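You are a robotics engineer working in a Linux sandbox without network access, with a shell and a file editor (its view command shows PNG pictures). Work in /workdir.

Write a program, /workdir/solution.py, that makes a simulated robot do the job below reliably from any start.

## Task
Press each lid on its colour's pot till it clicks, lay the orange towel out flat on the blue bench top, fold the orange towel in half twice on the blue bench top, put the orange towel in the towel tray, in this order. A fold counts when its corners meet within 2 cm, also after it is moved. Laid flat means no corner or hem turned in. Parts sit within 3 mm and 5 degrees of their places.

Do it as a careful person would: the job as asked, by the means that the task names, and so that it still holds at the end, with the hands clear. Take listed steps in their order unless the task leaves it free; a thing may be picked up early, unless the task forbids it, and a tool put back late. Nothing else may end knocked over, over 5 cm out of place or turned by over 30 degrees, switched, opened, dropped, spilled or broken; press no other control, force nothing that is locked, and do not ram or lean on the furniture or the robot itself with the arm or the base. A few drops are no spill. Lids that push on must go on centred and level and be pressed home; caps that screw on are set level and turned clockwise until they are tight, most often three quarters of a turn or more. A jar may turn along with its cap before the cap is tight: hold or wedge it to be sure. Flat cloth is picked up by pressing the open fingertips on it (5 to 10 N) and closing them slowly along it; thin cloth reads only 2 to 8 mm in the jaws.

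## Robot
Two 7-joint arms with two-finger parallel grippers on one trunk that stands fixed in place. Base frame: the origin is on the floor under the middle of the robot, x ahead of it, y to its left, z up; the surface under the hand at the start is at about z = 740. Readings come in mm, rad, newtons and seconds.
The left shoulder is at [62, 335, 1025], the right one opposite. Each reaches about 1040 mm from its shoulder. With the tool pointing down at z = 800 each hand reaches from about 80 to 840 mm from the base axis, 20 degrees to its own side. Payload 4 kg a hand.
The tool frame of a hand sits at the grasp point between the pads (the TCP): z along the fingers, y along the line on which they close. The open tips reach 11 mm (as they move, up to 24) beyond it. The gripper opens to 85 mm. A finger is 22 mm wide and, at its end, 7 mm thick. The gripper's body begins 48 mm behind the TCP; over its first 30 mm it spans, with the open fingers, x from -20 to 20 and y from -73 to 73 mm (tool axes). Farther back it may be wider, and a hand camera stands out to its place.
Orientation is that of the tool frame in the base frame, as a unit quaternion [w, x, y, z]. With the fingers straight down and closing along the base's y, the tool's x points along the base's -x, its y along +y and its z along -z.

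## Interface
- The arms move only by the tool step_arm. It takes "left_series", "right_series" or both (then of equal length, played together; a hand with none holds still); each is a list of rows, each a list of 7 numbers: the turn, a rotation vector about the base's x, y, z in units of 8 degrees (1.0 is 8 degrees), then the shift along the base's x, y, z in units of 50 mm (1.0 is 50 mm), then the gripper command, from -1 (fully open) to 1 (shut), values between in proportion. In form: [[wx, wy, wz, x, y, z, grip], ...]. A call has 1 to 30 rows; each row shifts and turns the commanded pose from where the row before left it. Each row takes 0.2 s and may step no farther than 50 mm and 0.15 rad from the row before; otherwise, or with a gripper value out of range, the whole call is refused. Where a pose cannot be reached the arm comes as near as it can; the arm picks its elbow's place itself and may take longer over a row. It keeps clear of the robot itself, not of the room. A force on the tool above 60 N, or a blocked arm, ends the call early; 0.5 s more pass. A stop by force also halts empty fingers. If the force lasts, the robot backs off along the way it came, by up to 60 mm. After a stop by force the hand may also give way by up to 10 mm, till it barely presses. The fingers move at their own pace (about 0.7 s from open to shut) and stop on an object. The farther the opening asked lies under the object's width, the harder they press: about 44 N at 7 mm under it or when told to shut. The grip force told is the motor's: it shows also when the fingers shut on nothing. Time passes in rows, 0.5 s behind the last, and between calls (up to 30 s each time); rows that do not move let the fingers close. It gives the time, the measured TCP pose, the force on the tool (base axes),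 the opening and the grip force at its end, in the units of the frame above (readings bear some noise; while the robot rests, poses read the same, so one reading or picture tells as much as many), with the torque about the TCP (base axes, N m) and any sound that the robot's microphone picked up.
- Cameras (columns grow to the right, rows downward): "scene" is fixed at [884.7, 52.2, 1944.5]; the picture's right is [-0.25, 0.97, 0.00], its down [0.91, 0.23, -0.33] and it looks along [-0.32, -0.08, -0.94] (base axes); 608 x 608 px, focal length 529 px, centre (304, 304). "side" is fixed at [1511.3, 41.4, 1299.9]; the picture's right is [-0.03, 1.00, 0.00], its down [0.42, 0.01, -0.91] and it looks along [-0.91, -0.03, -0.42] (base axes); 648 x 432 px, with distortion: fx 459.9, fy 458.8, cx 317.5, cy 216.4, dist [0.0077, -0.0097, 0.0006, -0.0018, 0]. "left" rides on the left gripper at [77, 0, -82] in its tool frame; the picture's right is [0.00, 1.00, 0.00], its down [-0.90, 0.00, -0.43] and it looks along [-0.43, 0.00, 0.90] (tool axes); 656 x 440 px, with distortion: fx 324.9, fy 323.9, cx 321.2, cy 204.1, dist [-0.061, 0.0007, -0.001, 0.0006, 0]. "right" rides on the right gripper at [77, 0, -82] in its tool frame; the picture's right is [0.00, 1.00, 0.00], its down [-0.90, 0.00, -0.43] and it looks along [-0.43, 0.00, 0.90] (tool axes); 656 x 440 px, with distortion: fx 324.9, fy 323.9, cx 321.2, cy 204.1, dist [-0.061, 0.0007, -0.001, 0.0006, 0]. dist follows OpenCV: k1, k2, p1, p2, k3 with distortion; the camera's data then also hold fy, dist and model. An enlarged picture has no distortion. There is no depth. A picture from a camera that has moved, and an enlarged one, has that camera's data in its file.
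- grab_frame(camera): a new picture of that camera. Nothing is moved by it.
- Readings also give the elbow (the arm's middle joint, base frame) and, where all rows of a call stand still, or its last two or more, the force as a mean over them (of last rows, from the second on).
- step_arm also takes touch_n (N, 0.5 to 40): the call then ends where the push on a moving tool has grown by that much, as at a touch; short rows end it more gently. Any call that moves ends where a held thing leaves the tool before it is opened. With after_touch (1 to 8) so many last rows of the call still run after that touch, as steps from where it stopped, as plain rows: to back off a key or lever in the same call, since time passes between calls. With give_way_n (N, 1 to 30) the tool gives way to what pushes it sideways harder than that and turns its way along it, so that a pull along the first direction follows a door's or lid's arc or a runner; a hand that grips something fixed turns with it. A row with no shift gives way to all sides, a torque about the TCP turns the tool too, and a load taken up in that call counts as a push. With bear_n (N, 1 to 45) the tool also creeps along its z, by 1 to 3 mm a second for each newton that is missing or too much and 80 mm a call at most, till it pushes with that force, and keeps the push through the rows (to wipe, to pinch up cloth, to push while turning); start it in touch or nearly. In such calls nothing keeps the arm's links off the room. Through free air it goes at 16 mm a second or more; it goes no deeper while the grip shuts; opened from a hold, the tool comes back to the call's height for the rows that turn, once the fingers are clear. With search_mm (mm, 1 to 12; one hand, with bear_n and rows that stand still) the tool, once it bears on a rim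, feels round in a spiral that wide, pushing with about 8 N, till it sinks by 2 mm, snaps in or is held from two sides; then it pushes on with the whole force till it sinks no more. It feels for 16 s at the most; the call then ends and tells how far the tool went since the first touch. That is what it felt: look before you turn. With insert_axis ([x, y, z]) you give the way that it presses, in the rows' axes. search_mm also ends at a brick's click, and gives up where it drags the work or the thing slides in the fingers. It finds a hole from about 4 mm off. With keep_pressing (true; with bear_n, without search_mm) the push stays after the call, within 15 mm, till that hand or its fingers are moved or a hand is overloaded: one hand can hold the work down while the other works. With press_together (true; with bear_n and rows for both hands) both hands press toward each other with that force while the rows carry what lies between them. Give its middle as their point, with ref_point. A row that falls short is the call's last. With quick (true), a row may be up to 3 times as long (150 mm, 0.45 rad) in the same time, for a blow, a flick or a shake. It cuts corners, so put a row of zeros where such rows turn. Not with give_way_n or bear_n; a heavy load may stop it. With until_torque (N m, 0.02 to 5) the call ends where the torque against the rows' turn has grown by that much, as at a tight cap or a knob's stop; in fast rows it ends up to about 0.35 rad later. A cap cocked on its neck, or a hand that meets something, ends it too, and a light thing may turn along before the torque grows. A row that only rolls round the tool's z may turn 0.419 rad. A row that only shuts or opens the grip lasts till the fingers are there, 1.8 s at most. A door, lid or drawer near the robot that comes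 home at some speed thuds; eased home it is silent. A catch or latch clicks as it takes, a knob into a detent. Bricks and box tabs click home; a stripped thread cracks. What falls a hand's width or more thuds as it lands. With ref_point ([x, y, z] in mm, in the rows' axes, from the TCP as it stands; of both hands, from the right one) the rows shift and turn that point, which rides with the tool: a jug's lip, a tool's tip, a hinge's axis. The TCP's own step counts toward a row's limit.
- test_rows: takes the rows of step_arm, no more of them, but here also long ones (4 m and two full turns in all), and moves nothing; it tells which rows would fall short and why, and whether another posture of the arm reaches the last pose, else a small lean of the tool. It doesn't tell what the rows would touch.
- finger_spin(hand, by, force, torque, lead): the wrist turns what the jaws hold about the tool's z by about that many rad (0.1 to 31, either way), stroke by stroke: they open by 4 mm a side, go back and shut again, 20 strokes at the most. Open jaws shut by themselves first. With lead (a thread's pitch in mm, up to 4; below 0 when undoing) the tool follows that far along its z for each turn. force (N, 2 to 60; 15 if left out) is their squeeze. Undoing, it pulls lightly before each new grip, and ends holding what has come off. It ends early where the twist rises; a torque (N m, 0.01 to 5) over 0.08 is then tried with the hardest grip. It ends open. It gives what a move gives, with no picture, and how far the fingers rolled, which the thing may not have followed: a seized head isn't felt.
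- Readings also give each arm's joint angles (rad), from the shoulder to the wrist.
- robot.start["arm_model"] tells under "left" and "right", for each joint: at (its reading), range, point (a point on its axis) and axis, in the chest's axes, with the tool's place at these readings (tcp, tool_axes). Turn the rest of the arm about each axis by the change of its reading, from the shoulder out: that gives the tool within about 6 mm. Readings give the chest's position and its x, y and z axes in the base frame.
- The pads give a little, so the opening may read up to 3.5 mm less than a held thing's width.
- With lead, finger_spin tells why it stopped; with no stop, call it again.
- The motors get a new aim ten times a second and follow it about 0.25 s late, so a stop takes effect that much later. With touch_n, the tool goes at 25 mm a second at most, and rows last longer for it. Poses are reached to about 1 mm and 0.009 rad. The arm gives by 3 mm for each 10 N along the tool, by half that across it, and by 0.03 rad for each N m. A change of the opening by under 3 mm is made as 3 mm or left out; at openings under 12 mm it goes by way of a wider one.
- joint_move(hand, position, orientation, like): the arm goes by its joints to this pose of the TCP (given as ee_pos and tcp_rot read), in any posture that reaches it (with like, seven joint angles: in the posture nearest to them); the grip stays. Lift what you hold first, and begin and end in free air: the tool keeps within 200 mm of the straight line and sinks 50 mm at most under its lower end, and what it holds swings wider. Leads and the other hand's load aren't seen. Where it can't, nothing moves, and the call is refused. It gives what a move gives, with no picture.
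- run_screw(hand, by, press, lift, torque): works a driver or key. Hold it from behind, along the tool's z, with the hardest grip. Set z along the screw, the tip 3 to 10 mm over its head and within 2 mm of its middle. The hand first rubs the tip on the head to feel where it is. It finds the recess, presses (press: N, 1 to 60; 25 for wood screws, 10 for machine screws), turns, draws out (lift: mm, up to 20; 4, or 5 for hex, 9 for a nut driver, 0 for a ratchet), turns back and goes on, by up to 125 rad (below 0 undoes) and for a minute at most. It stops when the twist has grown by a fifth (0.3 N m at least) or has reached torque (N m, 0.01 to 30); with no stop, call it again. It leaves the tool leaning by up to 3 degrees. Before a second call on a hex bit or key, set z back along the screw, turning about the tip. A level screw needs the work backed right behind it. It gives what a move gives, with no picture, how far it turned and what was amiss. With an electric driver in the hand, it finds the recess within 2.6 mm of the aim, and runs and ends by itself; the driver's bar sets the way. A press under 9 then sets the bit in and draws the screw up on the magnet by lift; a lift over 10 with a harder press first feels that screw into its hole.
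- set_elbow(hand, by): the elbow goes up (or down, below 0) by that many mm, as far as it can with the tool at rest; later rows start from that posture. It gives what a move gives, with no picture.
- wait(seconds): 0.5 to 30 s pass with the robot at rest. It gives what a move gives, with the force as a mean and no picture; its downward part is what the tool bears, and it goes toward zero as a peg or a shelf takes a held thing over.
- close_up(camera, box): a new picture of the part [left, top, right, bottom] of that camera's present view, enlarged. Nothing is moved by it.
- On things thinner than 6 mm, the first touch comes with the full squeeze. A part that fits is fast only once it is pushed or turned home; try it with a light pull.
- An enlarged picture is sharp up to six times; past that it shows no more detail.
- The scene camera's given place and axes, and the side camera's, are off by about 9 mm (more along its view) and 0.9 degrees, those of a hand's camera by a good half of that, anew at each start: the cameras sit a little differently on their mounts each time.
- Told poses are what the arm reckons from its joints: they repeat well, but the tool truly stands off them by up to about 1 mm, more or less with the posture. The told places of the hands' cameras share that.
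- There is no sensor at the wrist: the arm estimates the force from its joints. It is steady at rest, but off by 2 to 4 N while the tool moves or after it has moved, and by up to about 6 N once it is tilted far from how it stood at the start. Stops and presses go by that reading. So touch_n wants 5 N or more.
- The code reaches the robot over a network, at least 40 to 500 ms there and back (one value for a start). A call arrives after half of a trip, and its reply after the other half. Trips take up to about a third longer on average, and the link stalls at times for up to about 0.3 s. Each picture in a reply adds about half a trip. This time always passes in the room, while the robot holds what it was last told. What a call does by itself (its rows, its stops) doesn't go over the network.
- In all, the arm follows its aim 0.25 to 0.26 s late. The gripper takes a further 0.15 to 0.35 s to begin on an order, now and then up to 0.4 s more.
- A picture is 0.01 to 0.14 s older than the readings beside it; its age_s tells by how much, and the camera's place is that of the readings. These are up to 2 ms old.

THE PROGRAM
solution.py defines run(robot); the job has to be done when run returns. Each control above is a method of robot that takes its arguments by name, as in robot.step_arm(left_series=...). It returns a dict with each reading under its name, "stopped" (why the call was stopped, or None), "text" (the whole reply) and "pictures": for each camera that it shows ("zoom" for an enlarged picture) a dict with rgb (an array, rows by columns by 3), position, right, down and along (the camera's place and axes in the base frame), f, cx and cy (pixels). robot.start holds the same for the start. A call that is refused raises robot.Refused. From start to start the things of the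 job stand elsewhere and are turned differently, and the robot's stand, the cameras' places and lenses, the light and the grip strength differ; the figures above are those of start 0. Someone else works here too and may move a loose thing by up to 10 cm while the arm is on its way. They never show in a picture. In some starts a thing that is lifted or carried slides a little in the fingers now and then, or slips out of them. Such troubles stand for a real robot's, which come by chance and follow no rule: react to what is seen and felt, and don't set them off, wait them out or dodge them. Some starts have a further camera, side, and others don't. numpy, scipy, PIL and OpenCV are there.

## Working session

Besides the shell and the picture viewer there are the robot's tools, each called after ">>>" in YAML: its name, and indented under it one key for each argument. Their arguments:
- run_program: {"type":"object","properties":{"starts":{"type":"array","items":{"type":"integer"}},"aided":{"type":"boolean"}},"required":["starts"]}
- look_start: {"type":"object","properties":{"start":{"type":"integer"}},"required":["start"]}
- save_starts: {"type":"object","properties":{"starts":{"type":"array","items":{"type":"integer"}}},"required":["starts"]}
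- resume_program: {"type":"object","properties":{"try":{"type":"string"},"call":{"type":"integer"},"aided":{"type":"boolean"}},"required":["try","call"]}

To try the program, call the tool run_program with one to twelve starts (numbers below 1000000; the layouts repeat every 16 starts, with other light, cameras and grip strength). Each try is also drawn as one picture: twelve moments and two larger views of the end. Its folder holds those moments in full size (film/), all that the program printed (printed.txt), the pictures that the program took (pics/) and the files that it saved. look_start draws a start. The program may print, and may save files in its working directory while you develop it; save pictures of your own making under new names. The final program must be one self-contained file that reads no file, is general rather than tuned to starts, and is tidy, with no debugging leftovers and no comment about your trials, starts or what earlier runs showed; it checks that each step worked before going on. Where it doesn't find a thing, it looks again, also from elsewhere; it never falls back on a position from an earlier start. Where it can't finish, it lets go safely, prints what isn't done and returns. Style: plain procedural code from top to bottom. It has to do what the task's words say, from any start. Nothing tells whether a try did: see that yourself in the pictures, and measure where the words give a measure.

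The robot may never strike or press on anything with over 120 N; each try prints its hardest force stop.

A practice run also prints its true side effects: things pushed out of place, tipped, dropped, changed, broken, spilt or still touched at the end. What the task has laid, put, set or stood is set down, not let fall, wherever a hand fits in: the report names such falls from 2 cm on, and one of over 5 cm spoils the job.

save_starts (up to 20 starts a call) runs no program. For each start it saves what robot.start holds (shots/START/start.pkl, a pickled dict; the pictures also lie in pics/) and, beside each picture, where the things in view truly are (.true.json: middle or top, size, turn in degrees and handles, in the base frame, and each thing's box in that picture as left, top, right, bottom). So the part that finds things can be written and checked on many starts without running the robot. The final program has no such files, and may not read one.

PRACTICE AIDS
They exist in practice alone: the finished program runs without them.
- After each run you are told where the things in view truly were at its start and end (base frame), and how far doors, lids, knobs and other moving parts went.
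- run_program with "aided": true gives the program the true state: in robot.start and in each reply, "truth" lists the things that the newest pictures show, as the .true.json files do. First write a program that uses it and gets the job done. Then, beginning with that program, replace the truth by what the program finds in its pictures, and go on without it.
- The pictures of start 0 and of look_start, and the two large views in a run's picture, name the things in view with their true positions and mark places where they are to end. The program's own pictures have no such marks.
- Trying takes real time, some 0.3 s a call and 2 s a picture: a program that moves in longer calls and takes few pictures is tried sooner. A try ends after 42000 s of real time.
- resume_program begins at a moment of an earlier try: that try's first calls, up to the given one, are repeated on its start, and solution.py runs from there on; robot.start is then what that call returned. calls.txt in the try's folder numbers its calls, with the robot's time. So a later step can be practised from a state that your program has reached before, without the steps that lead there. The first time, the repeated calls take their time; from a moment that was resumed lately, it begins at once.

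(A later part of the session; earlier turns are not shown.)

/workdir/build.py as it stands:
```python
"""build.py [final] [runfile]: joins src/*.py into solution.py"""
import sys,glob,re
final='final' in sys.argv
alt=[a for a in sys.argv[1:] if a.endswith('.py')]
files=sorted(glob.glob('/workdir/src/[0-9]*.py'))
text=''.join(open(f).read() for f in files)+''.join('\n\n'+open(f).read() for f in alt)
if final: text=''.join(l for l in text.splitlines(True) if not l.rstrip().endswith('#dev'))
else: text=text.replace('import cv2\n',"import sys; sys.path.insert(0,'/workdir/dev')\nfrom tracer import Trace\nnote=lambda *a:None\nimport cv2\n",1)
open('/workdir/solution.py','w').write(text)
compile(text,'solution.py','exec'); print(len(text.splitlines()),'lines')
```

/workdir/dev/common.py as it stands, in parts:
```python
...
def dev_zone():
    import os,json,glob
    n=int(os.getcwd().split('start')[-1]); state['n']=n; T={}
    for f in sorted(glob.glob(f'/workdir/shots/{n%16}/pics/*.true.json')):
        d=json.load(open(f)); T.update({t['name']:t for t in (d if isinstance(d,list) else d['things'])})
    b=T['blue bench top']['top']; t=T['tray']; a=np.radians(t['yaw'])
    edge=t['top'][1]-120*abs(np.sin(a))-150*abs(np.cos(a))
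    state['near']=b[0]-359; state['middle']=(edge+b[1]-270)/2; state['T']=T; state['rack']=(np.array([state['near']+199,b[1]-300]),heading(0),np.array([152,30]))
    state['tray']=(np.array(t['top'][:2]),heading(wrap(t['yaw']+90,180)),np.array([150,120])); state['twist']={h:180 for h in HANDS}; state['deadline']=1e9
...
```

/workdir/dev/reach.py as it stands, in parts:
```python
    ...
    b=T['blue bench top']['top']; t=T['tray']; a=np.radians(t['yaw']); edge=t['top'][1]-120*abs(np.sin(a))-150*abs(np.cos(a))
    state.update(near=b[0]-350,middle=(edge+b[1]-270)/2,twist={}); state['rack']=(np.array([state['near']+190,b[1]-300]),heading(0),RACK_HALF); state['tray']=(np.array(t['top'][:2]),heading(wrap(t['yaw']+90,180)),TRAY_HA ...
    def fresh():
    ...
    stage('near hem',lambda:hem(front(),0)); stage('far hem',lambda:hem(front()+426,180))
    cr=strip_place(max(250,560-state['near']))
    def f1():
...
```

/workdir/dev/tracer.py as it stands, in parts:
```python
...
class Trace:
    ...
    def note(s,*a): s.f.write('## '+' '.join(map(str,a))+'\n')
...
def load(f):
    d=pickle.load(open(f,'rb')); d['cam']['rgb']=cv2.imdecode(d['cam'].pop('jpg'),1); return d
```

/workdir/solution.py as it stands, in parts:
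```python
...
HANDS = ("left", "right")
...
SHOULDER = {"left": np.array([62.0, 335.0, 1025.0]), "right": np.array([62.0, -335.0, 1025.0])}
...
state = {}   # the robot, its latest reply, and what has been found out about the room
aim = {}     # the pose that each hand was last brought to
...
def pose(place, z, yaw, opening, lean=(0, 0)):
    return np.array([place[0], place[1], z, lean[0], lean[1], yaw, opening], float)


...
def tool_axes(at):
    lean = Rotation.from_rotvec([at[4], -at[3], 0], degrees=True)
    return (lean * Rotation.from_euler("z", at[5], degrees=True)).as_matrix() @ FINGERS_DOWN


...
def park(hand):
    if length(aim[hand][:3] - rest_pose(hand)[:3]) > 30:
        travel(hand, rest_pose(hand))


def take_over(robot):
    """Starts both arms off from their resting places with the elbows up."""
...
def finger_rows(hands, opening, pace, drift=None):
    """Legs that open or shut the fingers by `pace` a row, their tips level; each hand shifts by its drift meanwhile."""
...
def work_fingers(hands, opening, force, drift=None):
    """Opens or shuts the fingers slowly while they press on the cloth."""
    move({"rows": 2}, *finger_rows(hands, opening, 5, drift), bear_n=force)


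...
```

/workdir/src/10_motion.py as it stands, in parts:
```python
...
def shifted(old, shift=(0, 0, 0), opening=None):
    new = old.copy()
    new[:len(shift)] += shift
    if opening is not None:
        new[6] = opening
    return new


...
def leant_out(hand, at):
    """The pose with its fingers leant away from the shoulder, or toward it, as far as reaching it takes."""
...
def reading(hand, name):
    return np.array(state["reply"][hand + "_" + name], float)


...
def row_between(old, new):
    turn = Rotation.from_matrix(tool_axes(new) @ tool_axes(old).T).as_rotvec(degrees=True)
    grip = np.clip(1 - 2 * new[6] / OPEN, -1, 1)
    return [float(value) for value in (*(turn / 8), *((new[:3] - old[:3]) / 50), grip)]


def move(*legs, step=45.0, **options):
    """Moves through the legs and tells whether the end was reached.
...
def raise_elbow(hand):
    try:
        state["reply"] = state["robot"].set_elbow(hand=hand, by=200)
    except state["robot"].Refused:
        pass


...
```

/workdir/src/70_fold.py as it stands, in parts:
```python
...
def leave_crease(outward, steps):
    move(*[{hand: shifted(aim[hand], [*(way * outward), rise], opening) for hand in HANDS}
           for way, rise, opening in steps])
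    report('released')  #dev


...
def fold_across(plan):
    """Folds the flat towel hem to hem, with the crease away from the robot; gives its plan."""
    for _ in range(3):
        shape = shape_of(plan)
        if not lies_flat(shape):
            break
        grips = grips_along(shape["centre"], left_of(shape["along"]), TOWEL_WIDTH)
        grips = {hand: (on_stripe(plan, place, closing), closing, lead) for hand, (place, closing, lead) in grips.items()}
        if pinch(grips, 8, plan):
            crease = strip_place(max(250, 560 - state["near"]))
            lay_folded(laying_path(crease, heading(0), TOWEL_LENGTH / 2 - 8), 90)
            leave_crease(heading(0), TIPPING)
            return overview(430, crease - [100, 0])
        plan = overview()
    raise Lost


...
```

```bash
cd /workdir && python3 - <<'E'
def sub(f,a,b):
    t=open(f).read(); assert t.count(a)==1,(f,a,t.count(a))
    open(f,'w').write(t.replace(a,b))
sub('src/70_fold.py','max(250, 560','max(232, 560')
sub('src/70_fold.py','''    move(*[{hand: shifted(aim[hand], [*(way * outward), rise], opening) for hand in HANDS}''','''    move(*[{hand: leant_out(hand, shifted(aim[hand], [*(way * outward), rise], opening)) for hand in HANDS}''')
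sub('dev/reach.py','max(250,560','max(232,560'); sub('dev/reach.py',"near=b[0]-350,","near=b[0]-359,"); sub('dev/reach.py',"state['near']+190","state['near']+199")
E
python3 build.py; python3 dev/reach.py | cut -c1-230; grep -h 'other arm' runs/*/trace.txt | wc -l
```

```text
1549 lines
8 tray {'lean': 12, 'yaw': 50, 'wrist': 242, 'cam': 197} ['UNREACH l [552, -173, 815, 0, 0, 180, 40]']
10 far hem {'lean': 54, 'yaw': 62, 'wrist': 258, 'cam': 113} [('swivel', [20, -20])]
10 fold2 {'lean': 12, 'yaw': 52, 'wrist': 234, 'cam': 195} []
10 tray {'lean': 32, 'yaw': 52, 'wrist': 230, 'cam': 195} []
12 far hem {'lean': 54, 'yaw': 63, 'wrist': 258, 'cam': 113} [('swivel', [20, -20])]
12 fold2 {'lean': 12, 'yaw': 51, 'wrist': 234, 'cam': 195} []
12 tray {'lean': 34, 'yaw': 58, 'wrist': 232, 'cam': 194} []
13 far hem {'lean': 62, 'yaw': 70, 'wrist': 258, 'cam': 120} [('swivel', [30, -20])]
13 fold2 {'lean': 24, 'yaw': 47, 'wrist': 228, 'cam': 195} []
13 tray {'lean': 21, 'yaw': 50, 'wrist': 173, 'cam': 173} []
24
```

```bash
cd /workdir && cat > /tmp/c.py <<'E'
import sys; sys.path.insert(0,'/workdir/dev')
from viz import *
def segs(st,h):
    R=Rotation.from_quat(np.roll(st[h+'_tcp_rot'],-1)).as_matrix(); p=np.array(st[h+'_ee_pos']); w=p-310*R[:,2]; e=np.array(st[h+'_elbow'])
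    f=lambda a,b:np.linspace(a,b,40)
    return {'upper':f(s.SHOULDER[h],e),'fore':f(e,w),'hand':f(w,p-80*R[:,2])}
res=[]
for f in sorted(glob.glob('/workdir/runs/028*/shot_*.pkl')):
    st=pickle.load(open(f,'rb'))['state']
    L,R=segs(st,'left'),segs(st,'right')
    d=min((np.linalg.norm(a[:,None]-b[None],axis=2).min(),i,j) for i,a in L.items() for j,b in R.items())
    res.append((round(d[0]),d[1],d[2],f[-22:]))
for r in sorted(res)[:22]: print(r)
E
python3 /tmp/c.py
```

```text
(102, 'fore', 'upper', '8_start40/shot_037.pkl')
(105, 'fore', 'upper', '8_start37/shot_329.pkl')
(127, 'hand', 'fore', '8_start46/shot_355.pkl')
(128, 'hand', 'fore', '8_start46/shot_218.pkl')
(142, 'hand', 'fore', '8_start37/shot_278.pkl')
(142, 'hand', 'fore', '8_start45/shot_309.pkl')
(156, 'fore', 'fore', '8_start37/shot_262.pkl')
(158, 'fore', 'upper', '8_start35/shot_052.pkl')
(158, 'fore', 'upper', '8_start46/shot_037.pkl')
(162, 'fore', 'upper', '8_start37/shot_040.pkl')
(162, 'fore', 'upper', '8_start37/shot_287.pkl')
(162, 'hand', 'fore', '8_start46/shot_290.pkl')
(164, 'fore', 'fore', '8_start34/shot_300.pkl')
(174, 'fore', 'fore', '8_start40/shot_311.pkl')
(174, 'fore', 'fore', '8_start40/shot_313.pkl')
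(174, 'fore', 'fore', '8_start46/shot_221.pkl')
(174, 'fore', 'upper', '8_start46/shot_339.pkl')
(175, 'hand', 'fore', '8_start37/shot_326.pkl')
(178, 'fore', 'fore', '8_start32/shot_289.pkl')
(178, 'fore', 'fore', '8_start32/shot_291.pkl')
(178, 'fore', 'fore', '8_start32/shot_327.pkl')
(178, 'fore', 'fore', '8_start32/shot_329.pkl')
```

```bash
cd /workdir && cat > dev/expA.py <<'E'
TOWEL_TIME = 170
def run(robot):
    robot = Trace(robot); globals()['note'] = robot.note
    take_over(robot); state['inject'] = 1.8
    for step in (cap_pots, see_to_towel):
        try: step(); print('done', step.__name__)
        except Trouble as t: print('TROUBLE', t); park('right')
    for hand in HANDS: park(hand)
E
python3 build.py dev/expA.py && python3 -m pyflakes solution.py 2>/dev/null | head; python3 - <<'E'
import sys; sys.path.insert(0,'/workdir')
import numpy as np, solution as s
from solution import *
# rows of the search call and of the face grip
class R:
    Refused=Exception
    def step_arm(self,**k):
        print({a:(np.round(b,4).tolist() if a.endswith('series') else b) for a,b in k.items()})
        q=np.roll(Rotation.from_matrix(tool_axes(aim['right'])).as_quat(),1)
        return {'text':'','stopped':None,'right_ee_pos':aim['right'][:3],'right_tcp_rot':q}
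state.update(robot=R(),told=''); aim['right']=pose((500,-300),812,170,0,(5,3))
move({"right": aim["right"], "rows": 2}, bear_n=10, search_mm=4, insert_axis=[0, 0, -1])
aim['right']=pose((500,-300),770,170,40); move(*finger_rows(['right'],0,8),{'rows':2})
aim['right']=pose((500,-300),770,170,40); work_fingers(['right'],0,9)
E
```

```text
1559 lines
{'right_series': [[0.0, 0.0, 0.0, 0.0, 0.0, 0.0, 1.0], [0.0, 0.0, 0.0, 0.0, 0.0, 0.0, 1.0]], 'bear_n': 10, 'search_mm': 4, 'insert_axis': [0, 0, -1]}
{'right_series': [[0.0, 0.0, 0.0, 0.002, 0.0, 0.0172, 0.2471], [0.0, 0.0, 0.0, 0.002, 0.0, 0.0113, 0.4353], [0.0, 0.0, 0.0, 0.002, 0.0, 0.0056, 0.6235], [0.0, 0.0, 0.0, 0.002, 0.0, 0.0, 0.8118], [0.0, 0.0, 0.0, 0.002, 0.0, -0.0056, 1.0], [0.0, 0.0, 0.0, 0.0, 0.0, 0.0, 1.0], [0.0, 0.0, 0.0, 0.0, 0.0, 0.0, 1.0]]}
{'right_series': [[0.0, 0.0, 0.0, 0.0, 0.0, 0.0, 0.0588], [0.0, 0.0, 0.0, 0.0, 0.0, 0.0, 0.0588], [0.0, 0.0, 0.0, 0.0012, 0.0, 0.0114, 0.1765], [0.0, 0.0, 0.0, 0.0012, 0.0, 0.0091, 0.2941], [0.0, 0.0, 0.0, 0.0012, 0.0, 0.0068, 0.4118], [0.0, 0.0, 0.0, 0.0012, 0.0, 0.0046, 0.5294], [0.0, 0.0, 0.0, 0.0012, 0.0, 0.0024, 0.6471], [0.0, 0.0, 0.0, 0.0012, 0.0, 0.0002, 0.7647], [0.0, 0.0, 0.0, 0.0012, 0.0, -0.002, 0.8824], [0.0, 0.0, 0.0, 0.0012, 0.0, -0.0042, 1.0]], 'bear_n': 9}
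```

```bash
cd /workdir && python3 - <<'E'
def sub(f,a,b):
    t=open(f).read(); assert t.count(a)==1,(f,a,t.count(a))
    open(f,'w').write(t.replace(a,b))
sub('src/10_motion.py','return [float(value) for value in','return [round(float(value), 6) for value in')
sub('dev/expA.py',"take_over(robot);","take_over(robot); raise_elbow('right'); note('elbow',reading('right','elbow'));")
E
python3 build.py dev/expA.py && cp -r src src_038
```

```text
1559 lines
```

>>> run_program:
  starts: [97,99,100,101,102,103,105,106,107,108,109,110]
  aided: true

```text
start 97: the program ran to its end; ended at 518 s after 242 calls; force stops 0; side effects: none; picture: runs/038_start97/film.png
truly, at the start (base frame, mm): red pot lid middle [498.0, -451.0, 746.0], turned -143.0 degrees; yellow pot lid middle [761.0, -437.0, 746.0], turned 164.0 degrees; green pot lid middle [372.0, -310.0, 746.0], turned 126.0 degrees; purple pot lid middle [460.0, -354.0, 746.0], turned -104.0 degrees; orange towel middle [543.0, 25.0, 758.0], its own corners [[528.0, -24.0, 741.0], [603.0, -65.0, 762.0], [643.0, 60.0, 741.0], [446.0, 154.0, 741.0]], 26% lying open; blue bench top top [680.0, 50.0, 740.0], turned -90.0 degrees; tray top [537.0, 434.0, 744.0], turned -109.0 degrees; towel tray middle [537.0, 434.0, 757.0], turned -109.0 degrees
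truly, at the end (base frame, mm): red pot lid middle [406.0, -250.0, 783.0], turned -114.0 degrees; yellow pot lid middle [482.0, -250.0, 783.0], turned -175.0 degrees; green pot lid middle [558.0, -250.0, 783.0], turned 131.0 degrees; purple pot lid middle [634.0, -250.0, 783.0], turned -93.0 degrees; orange towel middle [497.0, 187.0, 756.0], its own corners [[490.0, 136.0, 743.0], [540.0, 238.0, 751.0], [567.0, 165.0, 741.0], [471.0, 80.0, 741.0]], 20% lying open; blue bench top top [680.0, 50.0, 740.0], turned -90.0 degrees; tray top [537.0, 434.0, 744.0], turned -109.0 degrees; towel tray middle [537.0, 434.0, 757.0], turned -109.0 degrees
done cap_pots
TROUBLE the towel could not be laid out flat in time

start 99: the program ran to its end; ended at 506 s after 249 calls; force stops 0; side effects: none; picture: runs/038_start99/film.png
truly, at the start (base frame, mm): red pot lid middle [631.0, -178.0, 746.0], turned 45.0 degrees; yellow pot lid middle [507.0, -486.0, 746.0], turned -10.0 degrees; green pot lid middle [360.0, -393.0, 746.0], turned 75.0 degrees; purple pot lid middle [351.0, -485.0, 746.0], turned -122.0 degrees; orange towel middle [548.0, 20.0, 758.0], its own corners [[542.0, 2.0, 741.0], [555.0, -84.0, 748.0], [647.0, -23.0, 767.0], [589.0, 148.0, 741.0]], 25% lying open; blue bench top top [580.0, 50.0, 740.0], turned -90.0 degrees; tray top [439.0, 381.0, 744.0], turned -79.0 degrees; towel tray middle [439.0, 381.0, 757.0], turned -79.0 degrees
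truly, at the end (base frame, mm): red pot lid middle [306.0, -250.0, 783.0], turned 48.0 degrees; yellow pot lid middle [382.0, -250.0, 783.0], turned 24.0 degrees; green pot lid middle [458.0, -250.0, 783.0], turned 96.0 degrees; purple pot lid middle [534.0, -250.0, 783.0], turned -84.0 degrees; orange towel middle [520.0, 14.0, 741.0], its own corners [[301.0, -129.0, 741.0], [368.0, 111.0, 741.0], [740.0, 154.0, 741.0], [726.0, -129.0, 754.0]], 98% lying open; blue bench top top [580.0, 50.0, 740.0], turned -90.0 degrees; tray top [439.0, 381.0, 744.0], turned -79.0 degrees; towel tray middle [439.0, 381.0, 757.0], turned -79.0 degrees
done cap_pots
TROUBLE the towel could not be laid out flat in time

start 100: the program ran to its end; ended at 434 s after 252 calls; force stops 0; side effects: none; picture: runs/038_start100/film.png
truly, at the start (base frame, mm): red pot lid middle [694.0, -304.0, 746.0], turned -39.0 degrees; yellow pot lid middle [335.0, -465.0, 746.0], turned -63.0 degrees; green pot lid middle [338.0, -373.0, 746.0], turned -167.0 degrees; purple pot lid middle [452.0, -411.0, 746.0], turned 47.0 degrees; orange towel middle [583.0, -15.0, 757.0], its own corners [[570.0, -38.0, 741.0], [593.0, -122.0, 756.0], [676.0, -27.0, 741.0], [590.0, 126.0, 741.0]], 28% lying open; blue bench top top [630.0, 0.0, 740.0], turned -90.0 degrees; tray top [594.0, 427.0, 744.0], turned -110.0 degrees
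truly, at the end (base frame, mm): red pot lid middle [356.0, -300.0, 783.0], turned -36.0 degrees; yellow pot lid middle [432.0, -300.0, 783.0], turned -32.0 degrees; green pot lid middle [508.0, -300.0, 783.0], turned -154.0 degrees; purple pot lid middle [584.0, -300.0, 783.0], turned 59.0 degrees; orange towel middle [613.0, -35.0, 751.0], its own corners [[598.0, 63.0, 742.0], [498.0, 160.0, 741.0], [548.0, -207.0, 742.0], [602.0, -185.0, 748.0]], 51% lying open; blue bench top top [630.0, 0.0, 740.0], turned -90.0 degrees; tray top [594.0, 427.0, 744.0], turned -110.0 degrees; towel tray middle [594.0, 427.0, 757.0], turned -110.0 degrees
done cap_pots
TROUBLE the towel could not be laid out flat in time

start 101: the program ran to its end; ended at 450 s after 250 calls; force stops 0; side effects: none; picture: runs/038_start101/film.png
truly, at the start (base frame, mm): red pot lid middle [565.0, -431.0, 746.0], turned -174.0 degrees; yellow pot lid middle [342.0, -514.0, 746.0], turned -98.0 degrees; green pot lid middle [631.0, -531.0, 746.0], turned -125.0 degrees; purple pot lid middle [438.0, -500.0, 746.0], turned -137.0 degrees; orange towel middle [502.0, -14.0, 757.0], its own corners [[492.0, -43.0, 741.0], [533.0, -120.0, 751.0], [621.0, -6.0, 741.0], [462.0, 133.0, 741.0]], 28% lying open; blue bench top top [630.0, -50.0, 740.0], turned -90.0 degrees; tray top [523.0, 333.0, 744.0], turned -70.0 degrees; towel tray middle [523.0, 333.0, 757.0], turned -70.0 degrees
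truly, at the end (base frame, mm): red pot lid middle [356.0, -350.0, 783.0], turned -167.0 degrees; yellow pot lid middle [432.0, -350.0, 783.0], turned -68.0 degrees; green pot lid middle [508.0, -350.0, 783.0], turned -107.0 degrees; purple pot lid middle [584.0, -350.0, 783.0], turned -115.0 degrees; orange towel middle [572.0, -50.0, 755.0], its own corners [[425.0, -102.0, 763.0], [494.0, -64.0, 744.0], [715.0, -140.0, 741.0], [647.0, 26.0, 743.0]], 25% lying open; blue bench top top [630.0, -50.0, 740.0], turned -90.0 degrees; tray top [523.0, 333.0, 744.0], turned -70.0 degrees; towel tray middle [523.0, 333.0, 757.0], turned -70.0 degrees
done cap_pots
TROUBLE the towel could not be laid out flat in time

start 102: the program ran to its end; ended at 757 s after 414 calls; force stops 0; side effects: none; picture: runs/038_start102/film.png
truly, at the start (base frame, mm): red pot lid middle [733.0, -423.0, 746.0], turned -67.0 degrees; yellow pot lid middle [546.0, -400.0, 746.0], turned -9.0 degrees; green pot lid middle [559.0, -503.0, 746.0], turned 49.0 degrees; purple pot lid middle [451.0, -428.0, 746.0], turned -126.0 degrees; orange towel middle [578.0, -1.0, 758.0], its own corners [[554.0, -37.0, 741.0], [601.0, -111.0, 757.0], [671.0, 5.0, 741.0], [549.0, 113.0, 741.0]], 24% lying open; blue bench top top [630.0, 0.0, 740.0], turned -90.0 degrees; tray top [552.0, 352.0, 744.0], turned -79.0 degrees; towel tray middle [552.0, 352.0, 757.0], turned -79.0 degrees
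truly, at the end (base frame, mm): red pot lid middle [356.0, -300.0, 783.0], turned -52.0 degrees; yellow pot lid middle [432.0, -300.0, 783.0], turned 3.0 degrees; green pot lid middle [508.0, -300.0, 783.0], turned 72.0 degrees; purple pot lid middle [540.0, -365.0, 746.0], turned -28.0 degrees; orange towel middle [608.0, -7.0, 745.0], its own corners [[621.0, -243.0, 752.0], [485.0, -144.0, 741.0], [590.0, 163.0, 765.0], [485.0, 117.0, 741.0]], 48% lying open; blue bench top top [630.0, 0.0, 740.0], turned -90.0 degrees; tray top [552.0, 352.0, 744.0], turned -79.0 degrees; towel tray middle [552.0, 352.0, 757.0], turned -79.0 degrees
TROUBLE the purple lid did not click onto its pot
TROUBLE the towel could not be laid out flat in time

start 103: the program ran to its end; ended at 643 s after 347 calls; force stops 0; side effects: none; picture: runs/038_start103/film.png
truly, at the start (base frame, mm): red pot lid middle [575.0, -395.0, 746.0], turned -95.0 degrees; yellow pot lid middle [826.0, -334.0, 746.0], turned -10.0 degrees; green pot lid middle [630.0, -537.0, 746.0], turned 75.0 degrees; purple pot lid middle [419.0, -382.0, 746.0], turned 176.0 degrees; orange towel middle [576.0, 68.0, 756.0], its own corners [[563.0, 50.0, 741.0], [583.0, -34.0, 753.0], [650.0, 58.0, 741.0], [552.0, 213.0, 741.0]], 28% lying open; blue bench top top [680.0, 0.0, 740.0], turned -90.0 degrees; tray top [626.0, 357.0, 744.0], turned -102.0 degrees; towel tray middle [626.0, 357.0, 757.0], turned -102.0 degrees
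truly, at the end (base frame, mm): red pot lid middle [406.0, -300.0, 783.0], turned -84.0 degrees; yellow pot lid middle [482.0, -300.0, 783.0], turned -5.0 degrees; green pot lid middle [558.0, -300.0, 783.0], turned 99.0 degrees; purple pot lid middle [634.0, -300.0, 783.0], turned -173.0 degrees; orange towel middle [471.0, -6.0, 745.0], its own corners [[371.0, 69.0, 743.0], [374.0, 74.0, 743.0], [363.0, 64.0, 745.0], [368.0, 55.0, 741.0]], 27% lying open; blue bench top top [680.0, 0.0, 740.0], turned -90.0 degrees; tray top [626.0, 357.0, 744.0], turned -102.0 degrees; towel tray middle [626.0, 357.0, 757.0], turned -102.0 degrees
done cap_pots
TROUBLE the towel could not be laid out flat in time

start 105: the program ran to its end; ended at 496 s after 276 calls; force stops 0; side effects: none; picture: runs/038_start105/film.png
truly, at the start (base frame, mm): red pot lid middle [569.0, -550.0, 746.0], turned 15.0 degrees; yellow pot lid middle [754.0, -382.0, 746.0], turned 174.0 degrees; green pot lid middle [707.0, -514.0, 746.0], turned -136.0 degrees; purple pot lid middle [472.0, -515.0, 746.0], turned 153.0 degrees; orange towel middle [623.0, -16.0, 758.0], its own corners [[634.0, -37.0, 741.0], [691.0, -107.0, 758.0], [699.0, -28.0, 741.0], [551.0, 97.0, 741.0]], 29% lying open; blue bench top top [680.0, -100.0, 740.0], turned -90.0 degrees; tray top [592.0, 329.0, 744.0], turned -95.0 degrees
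truly, at the end (base frame, mm): red pot lid middle [406.0, -400.0, 783.0], turned 26.0 degrees; yellow pot lid middle [482.0, -400.0, 783.0], turned 169.0 degrees; green pot lid middle [558.0, -400.0, 783.0], turned -128.0 degrees; purple pot lid middle [634.0, -400.0, 783.0], turned 171.0 degrees; orange towel middle [463.0, -84.0, 743.0], its own corners [[353.0, -218.0, 741.0], [372.0, 73.0, 741.0], [349.0, 39.0, 741.0], [352.0, -211.0, 743.0]], 50% lying open; blue bench top top [680.0, -100.0, 740.0], turned -90.0 degrees; tray top [592.0, 329.0, 744.0], turned -95.0 degrees; towel tray middle [592.0, 329.0, 757.0], turned -95.0 degrees
done cap_pots
TROUBLE the towel could not be laid out flat in time

start 106: the program ran to its end; ended at 592 s after 280 calls; force stops 0; side effects: none; picture: runs/038_start106/film.png
truly, at the start (base frame, mm): red pot lid middle [668.0, -519.0, 746.0], turned -130.0 degrees; yellow pot lid middle [880.0, -292.0, 746.0], turned 36.0 degrees; green pot lid middle [554.0, -595.0, 746.0], turned -128.0 degrees; purple pot lid middle [539.0, -485.0, 746.0], turned 51.0 degrees; orange towel middle [585.0, -89.0, 757.0], its own corners [[602.0, -108.0, 741.0], [659.0, -170.0, 758.0], [666.0, -44.0, 741.0], [489.0, 5.0, 741.0]], 28% lying open; blue bench top top [730.0, -50.0, 740.0], turned -90.0 degrees; tray top [673.0, 253.0, 744.0], turned -90.0 degrees; towel tray middle [673.0, 253.0, 757.0], turned -90.0 degrees
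truly, at the end (base frame, mm): red pot lid middle [456.0, -350.0, 783.0], turned -115.0 degrees; yellow pot lid middle [532.0, -350.0, 783.0], turned 31.0 degrees; green pot lid middle [608.0, -350.0, 783.0], turned -102.0 degrees; purple pot lid middle [684.0, -350.0, 783.0], turned 67.0 degrees; orange towel middle [506.0, -75.0, 744.0], its own corners [[391.0, -21.0, 744.0], [400.0, -20.0, 743.0], [409.0, 6.0, 741.0], [415.0, 5.0, 757.0]], 28% lying open; blue bench top top [730.0, -50.0, 740.0], turned -90.0 degrees; tray top [673.0, 253.0, 744.0], turned -90.0 degrees
done cap_pots
TROUBLE the towel could not be laid out flat in time

start 107: the program ran to its end; ended at 480 s after 249 calls; force stops 0; side effects: none; picture: runs/038_start107/film.png
truly, at the start (base frame, mm): red pot lid middle [490.0, -620.0, 746.0], turned 123.0 degrees; yellow pot lid middle [467.0, -480.0, 746.0], turned -156.0 degrees; green pot lid middle [603.0, -478.0, 746.0], turned 152.0 degrees; purple pot lid middle [742.0, -420.0, 746.0], turned 123.0 degrees; orange towel middle [526.0, 40.0, 758.0], its own corners [[538.0, 14.0, 741.0], [595.0, -42.0, 751.0], [594.0, 102.0, 741.0], [411.0, 119.0, 741.0]], 24% lying open; blue bench top top [630.0, -50.0, 740.0], turned -90.0 degrees; tray top [454.0, 350.0, 744.0], turned -84.0 degrees; towel tray middle [454.0, 350.0, 757.0], turned -84.0 degrees
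truly, at the end (base frame, mm): red pot lid middle [356.0, -350.0, 783.0], turned 153.0 degrees; yellow pot lid middle [432.0, -350.0, 783.0], turned -138.0 degrees; green pot lid middle [508.0, -350.0, 783.0], turned 165.0 degrees; purple pot lid middle [584.0, -350.0, 783.0], turned 129.0 degrees; orange towel middle [522.0, -45.0, 742.0], its own corners [[305.0, -189.0, 741.0], [306.0, 103.0, 745.0], [740.0, 98.0, 741.0], [736.0, -184.0, 754.0]], 98% lying open; blue bench top top [630.0, -50.0, 740.0], turned -90.0 degrees; tray top [454.0, 350.0, 744.0], turned -84.0 degrees; towel tray middle [454.0, 350.0, 757.0], turned -84.0 degrees
done cap_pots
TROUBLE the towel could not be laid out flat in time

start 108: the program ran to its end; ended at 725 s after 438 calls; force stops 0; side effects: none; picture: runs/038_start108/film.png
truly, at the start (base frame, mm): red pot lid middle [489.0, -456.0, 746.0], turned -20.0 degrees; yellow pot lid middle [777.0, -408.0, 746.0], turned 74.0 degrees; green pot lid middle [696.0, -499.0, 746.0], turned 34.0 degrees; purple pot lid middle [593.0, -612.0, 746.0], turned -123.0 degrees; orange towel middle [624.0, -56.0, 758.0], its own corners [[622.0, -82.0, 741.0], [691.0, -140.0, 758.0], [723.0, -34.0, 741.0], [560.0, 68.0, 741.0]], 24% lying open; blue bench top top [730.0, -50.0, 740.0], turned -90.0 degrees; tray top [666.0, 261.0, 744.0], turned -95.0 degrees; towel tray middle [666.0, 261.0, 757.0], turned -95.0 degrees
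truly, at the end (base frame, mm): red pot lid middle [456.0, -350.0, 783.0], turned -5.0 degrees; yellow pot lid middle [532.0, -350.0, 783.0], turned 77.0 degrees; green pot lid middle [635.0, -457.0, 746.0], turned -49.0 degrees; purple pot lid middle [593.0, -612.0, 746.0], turned -123.0 degrees; orange towel middle [510.0, -78.0, 745.0], its own corners [[412.0, 1.0, 744.0], [416.0, 9.0, 742.0], [396.0, -24.0, 741.0], [402.0, -22.0, 741.0]], 28% lying open; blue bench top top [730.0, -50.0, 740.0], turned -90.0 degrees; tray top [666.0, 261.0, 744.0], turned -95.0 degrees
TROUBLE the green lid did not click onto its pot
TROUBLE the towel could not be laid out flat in time

start 109: the program ran to its end; ended at 435 s after 238 calls; force stops 0; side effects: none; picture: runs/038_start109/film.png
truly, at the start (base frame, mm): red pot lid middle [518.0, -576.0, 746.0], turned -148.0 degrees; yellow pot lid middle [845.0, -486.0, 746.0], turned 39.0 degrees; green pot lid middle [459.0, -674.0, 746.0], turned 31.0 degrees; purple pot lid middle [602.0, -605.0, 746.0], turned -131.0 degrees; orange towel middle [627.0, -103.0, 758.0], its own corners [[620.0, -126.0, 741.0], [646.0, -210.0, 767.0], [718.0, -147.0, 741.0], [619.0, 33.0, 741.0]], 27% lying open; blue bench top top [730.0, -150.0, 740.0], turned -90.0 degrees; tray top [572.0, 151.0, 744.0], turned -86.0 degrees; towel tray middle [572.0, 151.0, 757.0], turned -86.0 degrees
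truly, at the end (base frame, mm): red pot lid middle [456.0, -450.0, 783.0], turned -137.0 degrees; yellow pot lid middle [532.0, -450.0, 783.0], turned 36.0 degrees; green pot lid middle [608.0, -450.0, 783.0], turned 61.0 degrees; purple pot lid middle [684.0, -450.0, 783.0], turned -115.0 degrees; orange towel middle [499.0, -191.0, 730.0], its own corners [[366.0, -338.0, 645.0], [370.0, -48.0, 648.0], [706.0, -46.0, 741.0], [701.0, -333.0, 741.0]], 78% lying open; blue bench top top [730.0, -150.0, 740.0], turned -90.0 degrees; tray top [572.0, 151.0, 744.0], turned -86.0 degrees
done cap_pots
TROUBLE the towel could not be laid out flat in time

start 110: the program ran to its end; ended at 528 s after 279 calls; force stops 0; side effects: none; picture: runs/038_start110/film.png
truly, at the start (base frame, mm): red pot lid middle [565.0, -521.0, 746.0], turned -173.0 degrees; yellow pot lid middle [398.0, -493.0, 746.0], turned -15.0 degrees; green pot lid middle [356.0, -614.0, 746.0], turned 155.0 degrees; purple pot lid middle [646.0, -571.0, 746.0], turned 146.0 degrees; orange towel middle [525.0, -91.0, 759.0], its own corners [[505.0, -131.0, 741.0], [623.0, -162.0, 741.0], [588.0, -89.0, 741.0], [483.0, 75.0, 741.0]], 29% lying open; blue bench top top [630.0, -100.0, 740.0], turned -90.0 degrees; tray top [574.0, 279.0, 744.0], turned -103.0 degrees; towel tray middle [574.0, 279.0, 757.0], turned -103.0 degrees
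truly, at the end (base frame, mm): red pot lid middle [356.0, -400.0, 783.0], turned -166.0 degrees; yellow pot lid middle [432.0, -400.0, 783.0], turned 0.0 degrees; green pot lid middle [508.0, -400.0, 783.0], turned -169.0 degrees; purple pot lid middle [584.0, -400.0, 783.0], turned 161.0 degrees; orange towel middle [475.0, -106.0, 744.0], its own corners [[356.0, -55.0, 747.0], [368.0, -51.0, 741.0], [380.0, -24.0, 741.0], [382.0, -23.0, 742.0]], 28% lying open; blue bench top top [630.0, -100.0, 740.0], turned -90.0 degrees; tray top [574.0, 279.0, 744.0], turned -103.0 degrees; towel tray middle [574.0, 279.0, 757.0], turned -103.0 degrees
done cap_pots
TROUBLE the towel could not be laid out flat in time
```

```bash
cd /workdir && python3 dev/story.py '038_start9*' | cut -c1-190; python3 dev/story.py '038_start10[0-3]' | cut -c1-190
```

```text
== 038_start97
167 t307 tray [536 434] -19 [301 241]
170 t312 strip 320.0 [-222 273]
   173 overview hems 88 218 sides 196 133 diag 142 270 top 797.0 open 0.26  [1, 22, 1, 1]
173 t316 ACTION 0 []
   182 t346 pinch r c3@23 flaw 0.3 w 2.7 lean 0 tw 180
187 t363 keeper right True 2.7 [1.0, 1.1]
   195 t385 pinch l c0@34 flaw 0.9 w 2.7 lean 0 tw 144
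   197 tauten<lay_as_triangle<take_hem_by_trian stopped in row 30 (right hand): the held thing left the tool; the commanded pose is now the measured one
   taut True 385 
198 t400 LOST ['lay_as_triangle', 'carry']
   207 overview hems 111 61 sides 28 134 diag 57 139 top 795.0 open 0.2  [5, 31, 1, 1]
207 t421 ACTION 0 []
   215 t442 pinch l c1@48 flaw 1.4 w 0.0 lean 0 tw 90
   226 t471 pinch l c1@36 flaw 1.5 w 4.1 lean 0 tw 90
231 t488 keeper left False 3.6 []
   241 overview hems 114 128 sides 59 78 diag 82 173 top 794.0 open 0.2  [3, 11, 1, 1]
== 038_start99
160 t267 tray [441 380] 11 [300 240]
163 t273 strip 223.0 [-219 234]
   166 overview hems 87 182 sides 153 112 diag 111 235 top 792.0 open 0.25  [1, 8, 27, 1]
166 t275 ACTION 0 []
   175 t305 pinch r c3@15 flaw 0.6 w 2.6 lean 0 tw 12
181 t323 keeper right True 2.6 [1.0, 1.3, 2.4]
   189 t345 pinch l c1@40 flaw 1.4 w 2.6 lean 0 tw 48
   taut False 388 
   198 raise_elbow<lay_as_triangle<take_hem_by_ right hand out of reach, approached as far as the arm can: row 1
   201 peaks [('0.5', '-0.03', '349'), ('1.2', '0.57', '33'), ('1.6', '-0.07', '402')]
   209 overview hems 250 200 sides 352 207 diag 167 371 top 773.0 open 0.6  [1, 4, 1, 3]
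      shape [550 70] -57 [302 357.2] [296.9 76.5] [4.1 54.9 7.5 83.5] 6.9
209 t388 ACTION 0 [[(([345, 85]), 0.6), (([508, 231]), 2.0)]]
   215 t414 pinch l c1@58 flaw  w 1.9 lean 2 tw 0
   215 t414 pinch r c0@21 flaw  w 2.6 lean 10 tw 176
   taut True 184 
   228 overview hems 249 283 sides 380 363 diag 478 428 top 754.0 open 0.9  [-53, 2, 1, 14]
      shape [409 32] -3 [379.3 286.9] [10.4 6.2] [0.9 5.2 0.9 7.2] 2.0
228 t447 ACTION draw
   238 overview hems 252 281 sides 425 376 diag 519 437 top 754.0 open 0.98  [1, 1, 1, 14]
      shape [525 13] -2 [429.2 288.5] [17.1 2.8] [0.5 36.8 8.8 3.4] 3.3
238 t473 ACTION smooth
238 t473 strokes -1 ['left', 'right']
   244 smoothed hems 249 284 sides 425 374 diag 522 431 top 754.0 open 0.98  [1, 1, 1, 14]
244 t490 strokes 1 []
   248 overview hems 249 284 sides 425 374 diag 522 431 top 754.0 open 0.98  [1, 1, 1, 14]
      shape [522 13] -2 [424.3 290.7] [16.4 0.7] [0.4 37.2 4.6 4.3] 3.1
== 038_start100
155 t230 tray [592 424] -20 [300 224]
158 t233 tray [593 429] -20 [300 235]
161 t238 strip 271.0 [-269 265]
   164 overview hems 88 176 sides 165 127 diag 107 248 top 799.0 open 0.28  [1, 16, 1, 1]
164 t240 ACTION 0 []
   173 t264 pinch r c3@16 flaw 0.9 w 2.3 lean 0 tw -165
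178 t280 keeper right False 2.3 [0.6, 1.3]
   189 overview hems 69 50 sides 213 96 diag 165 145 top 790.0 open 0.24  [1, 1, 12, 24]
189 t300 ACTION 0 []
   197 t318 pinch l c1@56 flaw 0.6 w 2.3 lean 0 tw 10
202 t334 keeper left True 2.3 [0.9, 0.7]
   210 t348 pinch r c3@14 flaw 0.7 w 0.0 lean 0 tw -51
   221 t366 pinch r c3@14 flaw 0.5 w 0.0 lean 0 tw -49
   232 t392 pinch r c2@7 flaw 0.7 w 2.0 lean 0 tw -142
   taut True 279 
   241 raise_elbow<lay_as_triangle<take_hem_by_ left hand out of reach, approached as far as the arm can: row 1
   244 peaks [('0.4', '0.35', '361'), ('0.5', '0.92', '141'), ('1.5', '0.92', '128')]
   251 overview hems 139 59 sides 248 370 diag 275 360 top 785.0 open 0.51  [2, 1, 2, 8]
== 038_start101
152 t232 tray [522 336] 21 [300 241]
155 t237 strip 270.0 [-318 171]
   161 overview hems 88 211 sides 179 144 diag 134 263 top 790.0 open 0.28  [1, 11, 1, 1]
161 t242 ACTION 0 []
   169 t256 pinch l c0@52 flaw 0.8 w 2.1 lean 0 tw -168
174 t270 keeper left False 2.1 [0.6]
   184 overview hems 153 78 sides 147 107 diag 224 78 top 815.0 open 0.21  [4, 1, 1, 1]
184 t285 ACTION 0 []
   192 t307 pinch l c2@10 flaw 0.5 w 2.3 lean 0 tw -177
198 t324 keeper left True 2.3 [1.4, 1.0]
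   206 t342 pinch r c3@41 flaw 1.3 w 5.5 lean 1 tw -148
   taut True 279 
   215 raise_elbow<lay_as_triangle<take_hem_by_ left hand out of reach, approached as far as the arm can: row 1
   218 peaks [('0.7', '1.0', '295'), ('1.2', '0.29', '19'), ('1.8', '0.96', '431')]
   229 overview hems 261 278 sides 219 288 diag 458 246 top 783.0 open 0.73  [13, 1, 1, 2]
229 t386 ACTION 0 [[(([423, -334]), 1.0), (([367, -57]), 2.0)]]
   235 t406 pinch l c1@5 flaw  w 3.9 lean 8 tw -180
   235 t406 pinch r c0@23 flaw  w 2.3 lean 6 tw 150
   238 tauten<lay_from_hem<spread_towel stopped in row 8 (left hand): the held thing left the tool; the commanded pose is now the measured one
   taut True 252 
239 t418 LOST ['lay_from_hem', 'carry']
   249 overview hems 81 179 sides 257 234 diag 293 178 top 796.0 open 0.25  [23, 4, 1, 3]
== 038_start102
317 t535 tray [550 356] 11 [300 240]
320 t541 strip 270.0 [-270 210]
   326 overview hems 89 163 sides 150 136 diag 124 231 top 801.0 open 0.24  [1, 17, 1, 1]
326 t546 ACTION 0 []
   331 cross<travel<look right hand out of reach, approached as far as the arm can: row 12 (row 12: joint 1 at its end (1 is at the shoulder); short by 
   332 raise_elbow<travel<look<take_corner left hand out of reach, approached as far as the arm can: row 1
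   333 raise_elbow<travel<look<take_corner right hand out of reach, approached as far as the arm can: row 1
   334 cross<travel<look right hand out of reach, approached as far as the arm can: row 1 (row 1: joint 1 at its end (1 is at the shoulder); short by 15
   344 t588 pinch r c0@24 flaw 1.8 w 0.8 lean 0 tw -90
   355 t612 pinch r c0@31 flaw 1.4 w 1.9 lean 0 tw -90
360 t626 keeper right False 1.6 [0.6, 1.8]
   372 overview hems 137 174 sides 134 168 diag 274 135 top 798.0 open 0.29  [11, 1, 1, 1]
372 t657 ACTION 0 []
   381 t683 pinch l c2@34 flaw 0.4 w 2.4 lean 0 tw -3
386 t697 keeper left True 1.9 [0.6, 0.8, 3.7]
   394 t712 pinch r c1@47 flaw 0.6 w 1.9 lean 0 tw -133
   taut False 392 
   403 raise_elbow<lay_as_triangle<take_hem_by_ left hand out of reach, approached as far as the arm can: row 1
   406 peaks [('0.4', '-0.0', '357'), ('0.4', '1.0', '161'), ('0.6', '0.49', '435')]
   413 overview hems 169 117 sides 385 325 diag 407 261 top 768.0 open 0.48  [12, 1, 25, 1]
== 038_start103
173 t256 tray [630 355] -11 [301 241]
176 t261 strip 325.0 [-268 208]
   182 overview hems 87 183 sides 163 114 diag 87 249 top 800.0 open 0.28  [1, 13, 1, 1]
182 t266 ACTION 0 []
   191 t292 pinch r c3@22 flaw 0.5 w 2.5 lean 8 tw -175
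196 t308 keeper right True 2.5 [0.6, 0.8]
   204 t329 pinch l c1@62 flaw 0.7 w 2.5 lean 0 tw 139
   taut True 366 
   213 raise_elbow<lay_as_triangle<take_hem_by_ right hand out of reach, approached as far as the arm can: row 1
   216 peaks [('0.4', '-0.12', '323'), ('0.6', '1.0', '242'), ('1.0', '1.0', '393')]
   224 t369 pinch l c2@23 flaw 0.6 w 2.5 lean 0 tw -178
   taut False 256 
   237 overview hems 290 293 sides 357 350 diag 452 464 top 754.0 open 0.81  [14, 1, -92, -92]
      shape [497 -27] 2 [334.2 286.2] [3 6.9] [4.5 0.7 1.6 2.6] 1.4
237 t399 ACTION draw
   247 overview hems 286 296 sides 434 436 diag 521 526 top 754.0 open 0.99  [14, 1, 1, 1]
      shape [560 -30] 0 [433.4 288.8] [4.7 3.4] [3.3 1.8 3.4 0.5] 1.4
247 t422 STAGE flat
   257 t441 pinch l c2@197 flaw  w 2.5 lean 4 tw 180
   257 t441 pinch r c3@199 flaw  w 2.5 lean 4 tw 180
   267 overview hems 295 298 sides 3 5 diag 300 293 top 751.0 open 0.5  [1, 1, 2, 3]
267 t462 STAGE fold1
      shape [468 -28] 89 [293.5 208.8] [3.9 1.1] [3.6 3 0.7 0.9] 1.3
   277 t486 pinch l c1@226 flaw  w 2.5 lean 0 tw 0
   277 t486 pinch r c1@129 flaw  w 2.5 lean 12 tw -180
   281 t503 pinch l c3@223 flaw  w 3.1 lean 0 tw 0
   281 t503 pinch r c2@117 flaw  w 4.0 lean 12 tw 180
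   291 overview hems 6 19 sides 15 6 diag 7 21 top 767.0 open 0.27  [2, 3, 4, 1]
291 t524 STAGE fold2
294 t527 tray [630 355] -11 [301 241]
      shape [469 -8] 1 [211.2 152.5] [1.7 3.8] [4.3 2.7 0.3 2.5] 1.2
   300 undisturbed [(0.967), (1.0)]
   303 t554 pinch l c3@225 flaw  w 3.1 lean 0 tw 0
   303 t554 pinch r c3@122 flaw  w 2.8 lean 12 tw 180
   310 overview hems 6 11 sides 14 15 diag 10 20 top 762.0 open 0.27  [3, 3, 5, 1]
      shape [470 -7] -1 [211.6 154.4] [8.6 4.7] [4.7 9.9 5.2 4.3] 1.3
   316 undisturbed [(0.949), (1.0)]
   320 overview hems 6 11 sides 14 15 diag 10 20 top 762.0 open 0.27  [3, 3, 5, 1]
      shape [470 -7] -1 [211.6 154.6] [8.8 5.3] [3.9 10.1 5.1 4.1] 1.2
   326 undisturbed [(0.945), (1.0)]
   330 overview hems 6 11 sides 14 15 diag 10 20 top 762.0 open 0.27  [3, 3, 5, 1]
      shape [470 -7] -1 [211.4 154.3] [8.8 5] [3.8 10 4.9 4.2] 1.4
   336 undisturbed [(0.941), (1.0)]
   340 overview hems 6 11 sides 14 15 diag 10 20 top 762.0 open 0.27  [3, 3, 5, 1]
340 t624 LOST ['see_to_towel', 'put_in_tray']
   346 overview hems 6 11 sides 14 15 diag 10 20 top 762.0 open 0.27  [3, 3, 5, 1]
      shape [469 -8] 0 [208.9 152.5] [11.5 4.9] [4.4 9.8 5.7 5.3] 1.5
```

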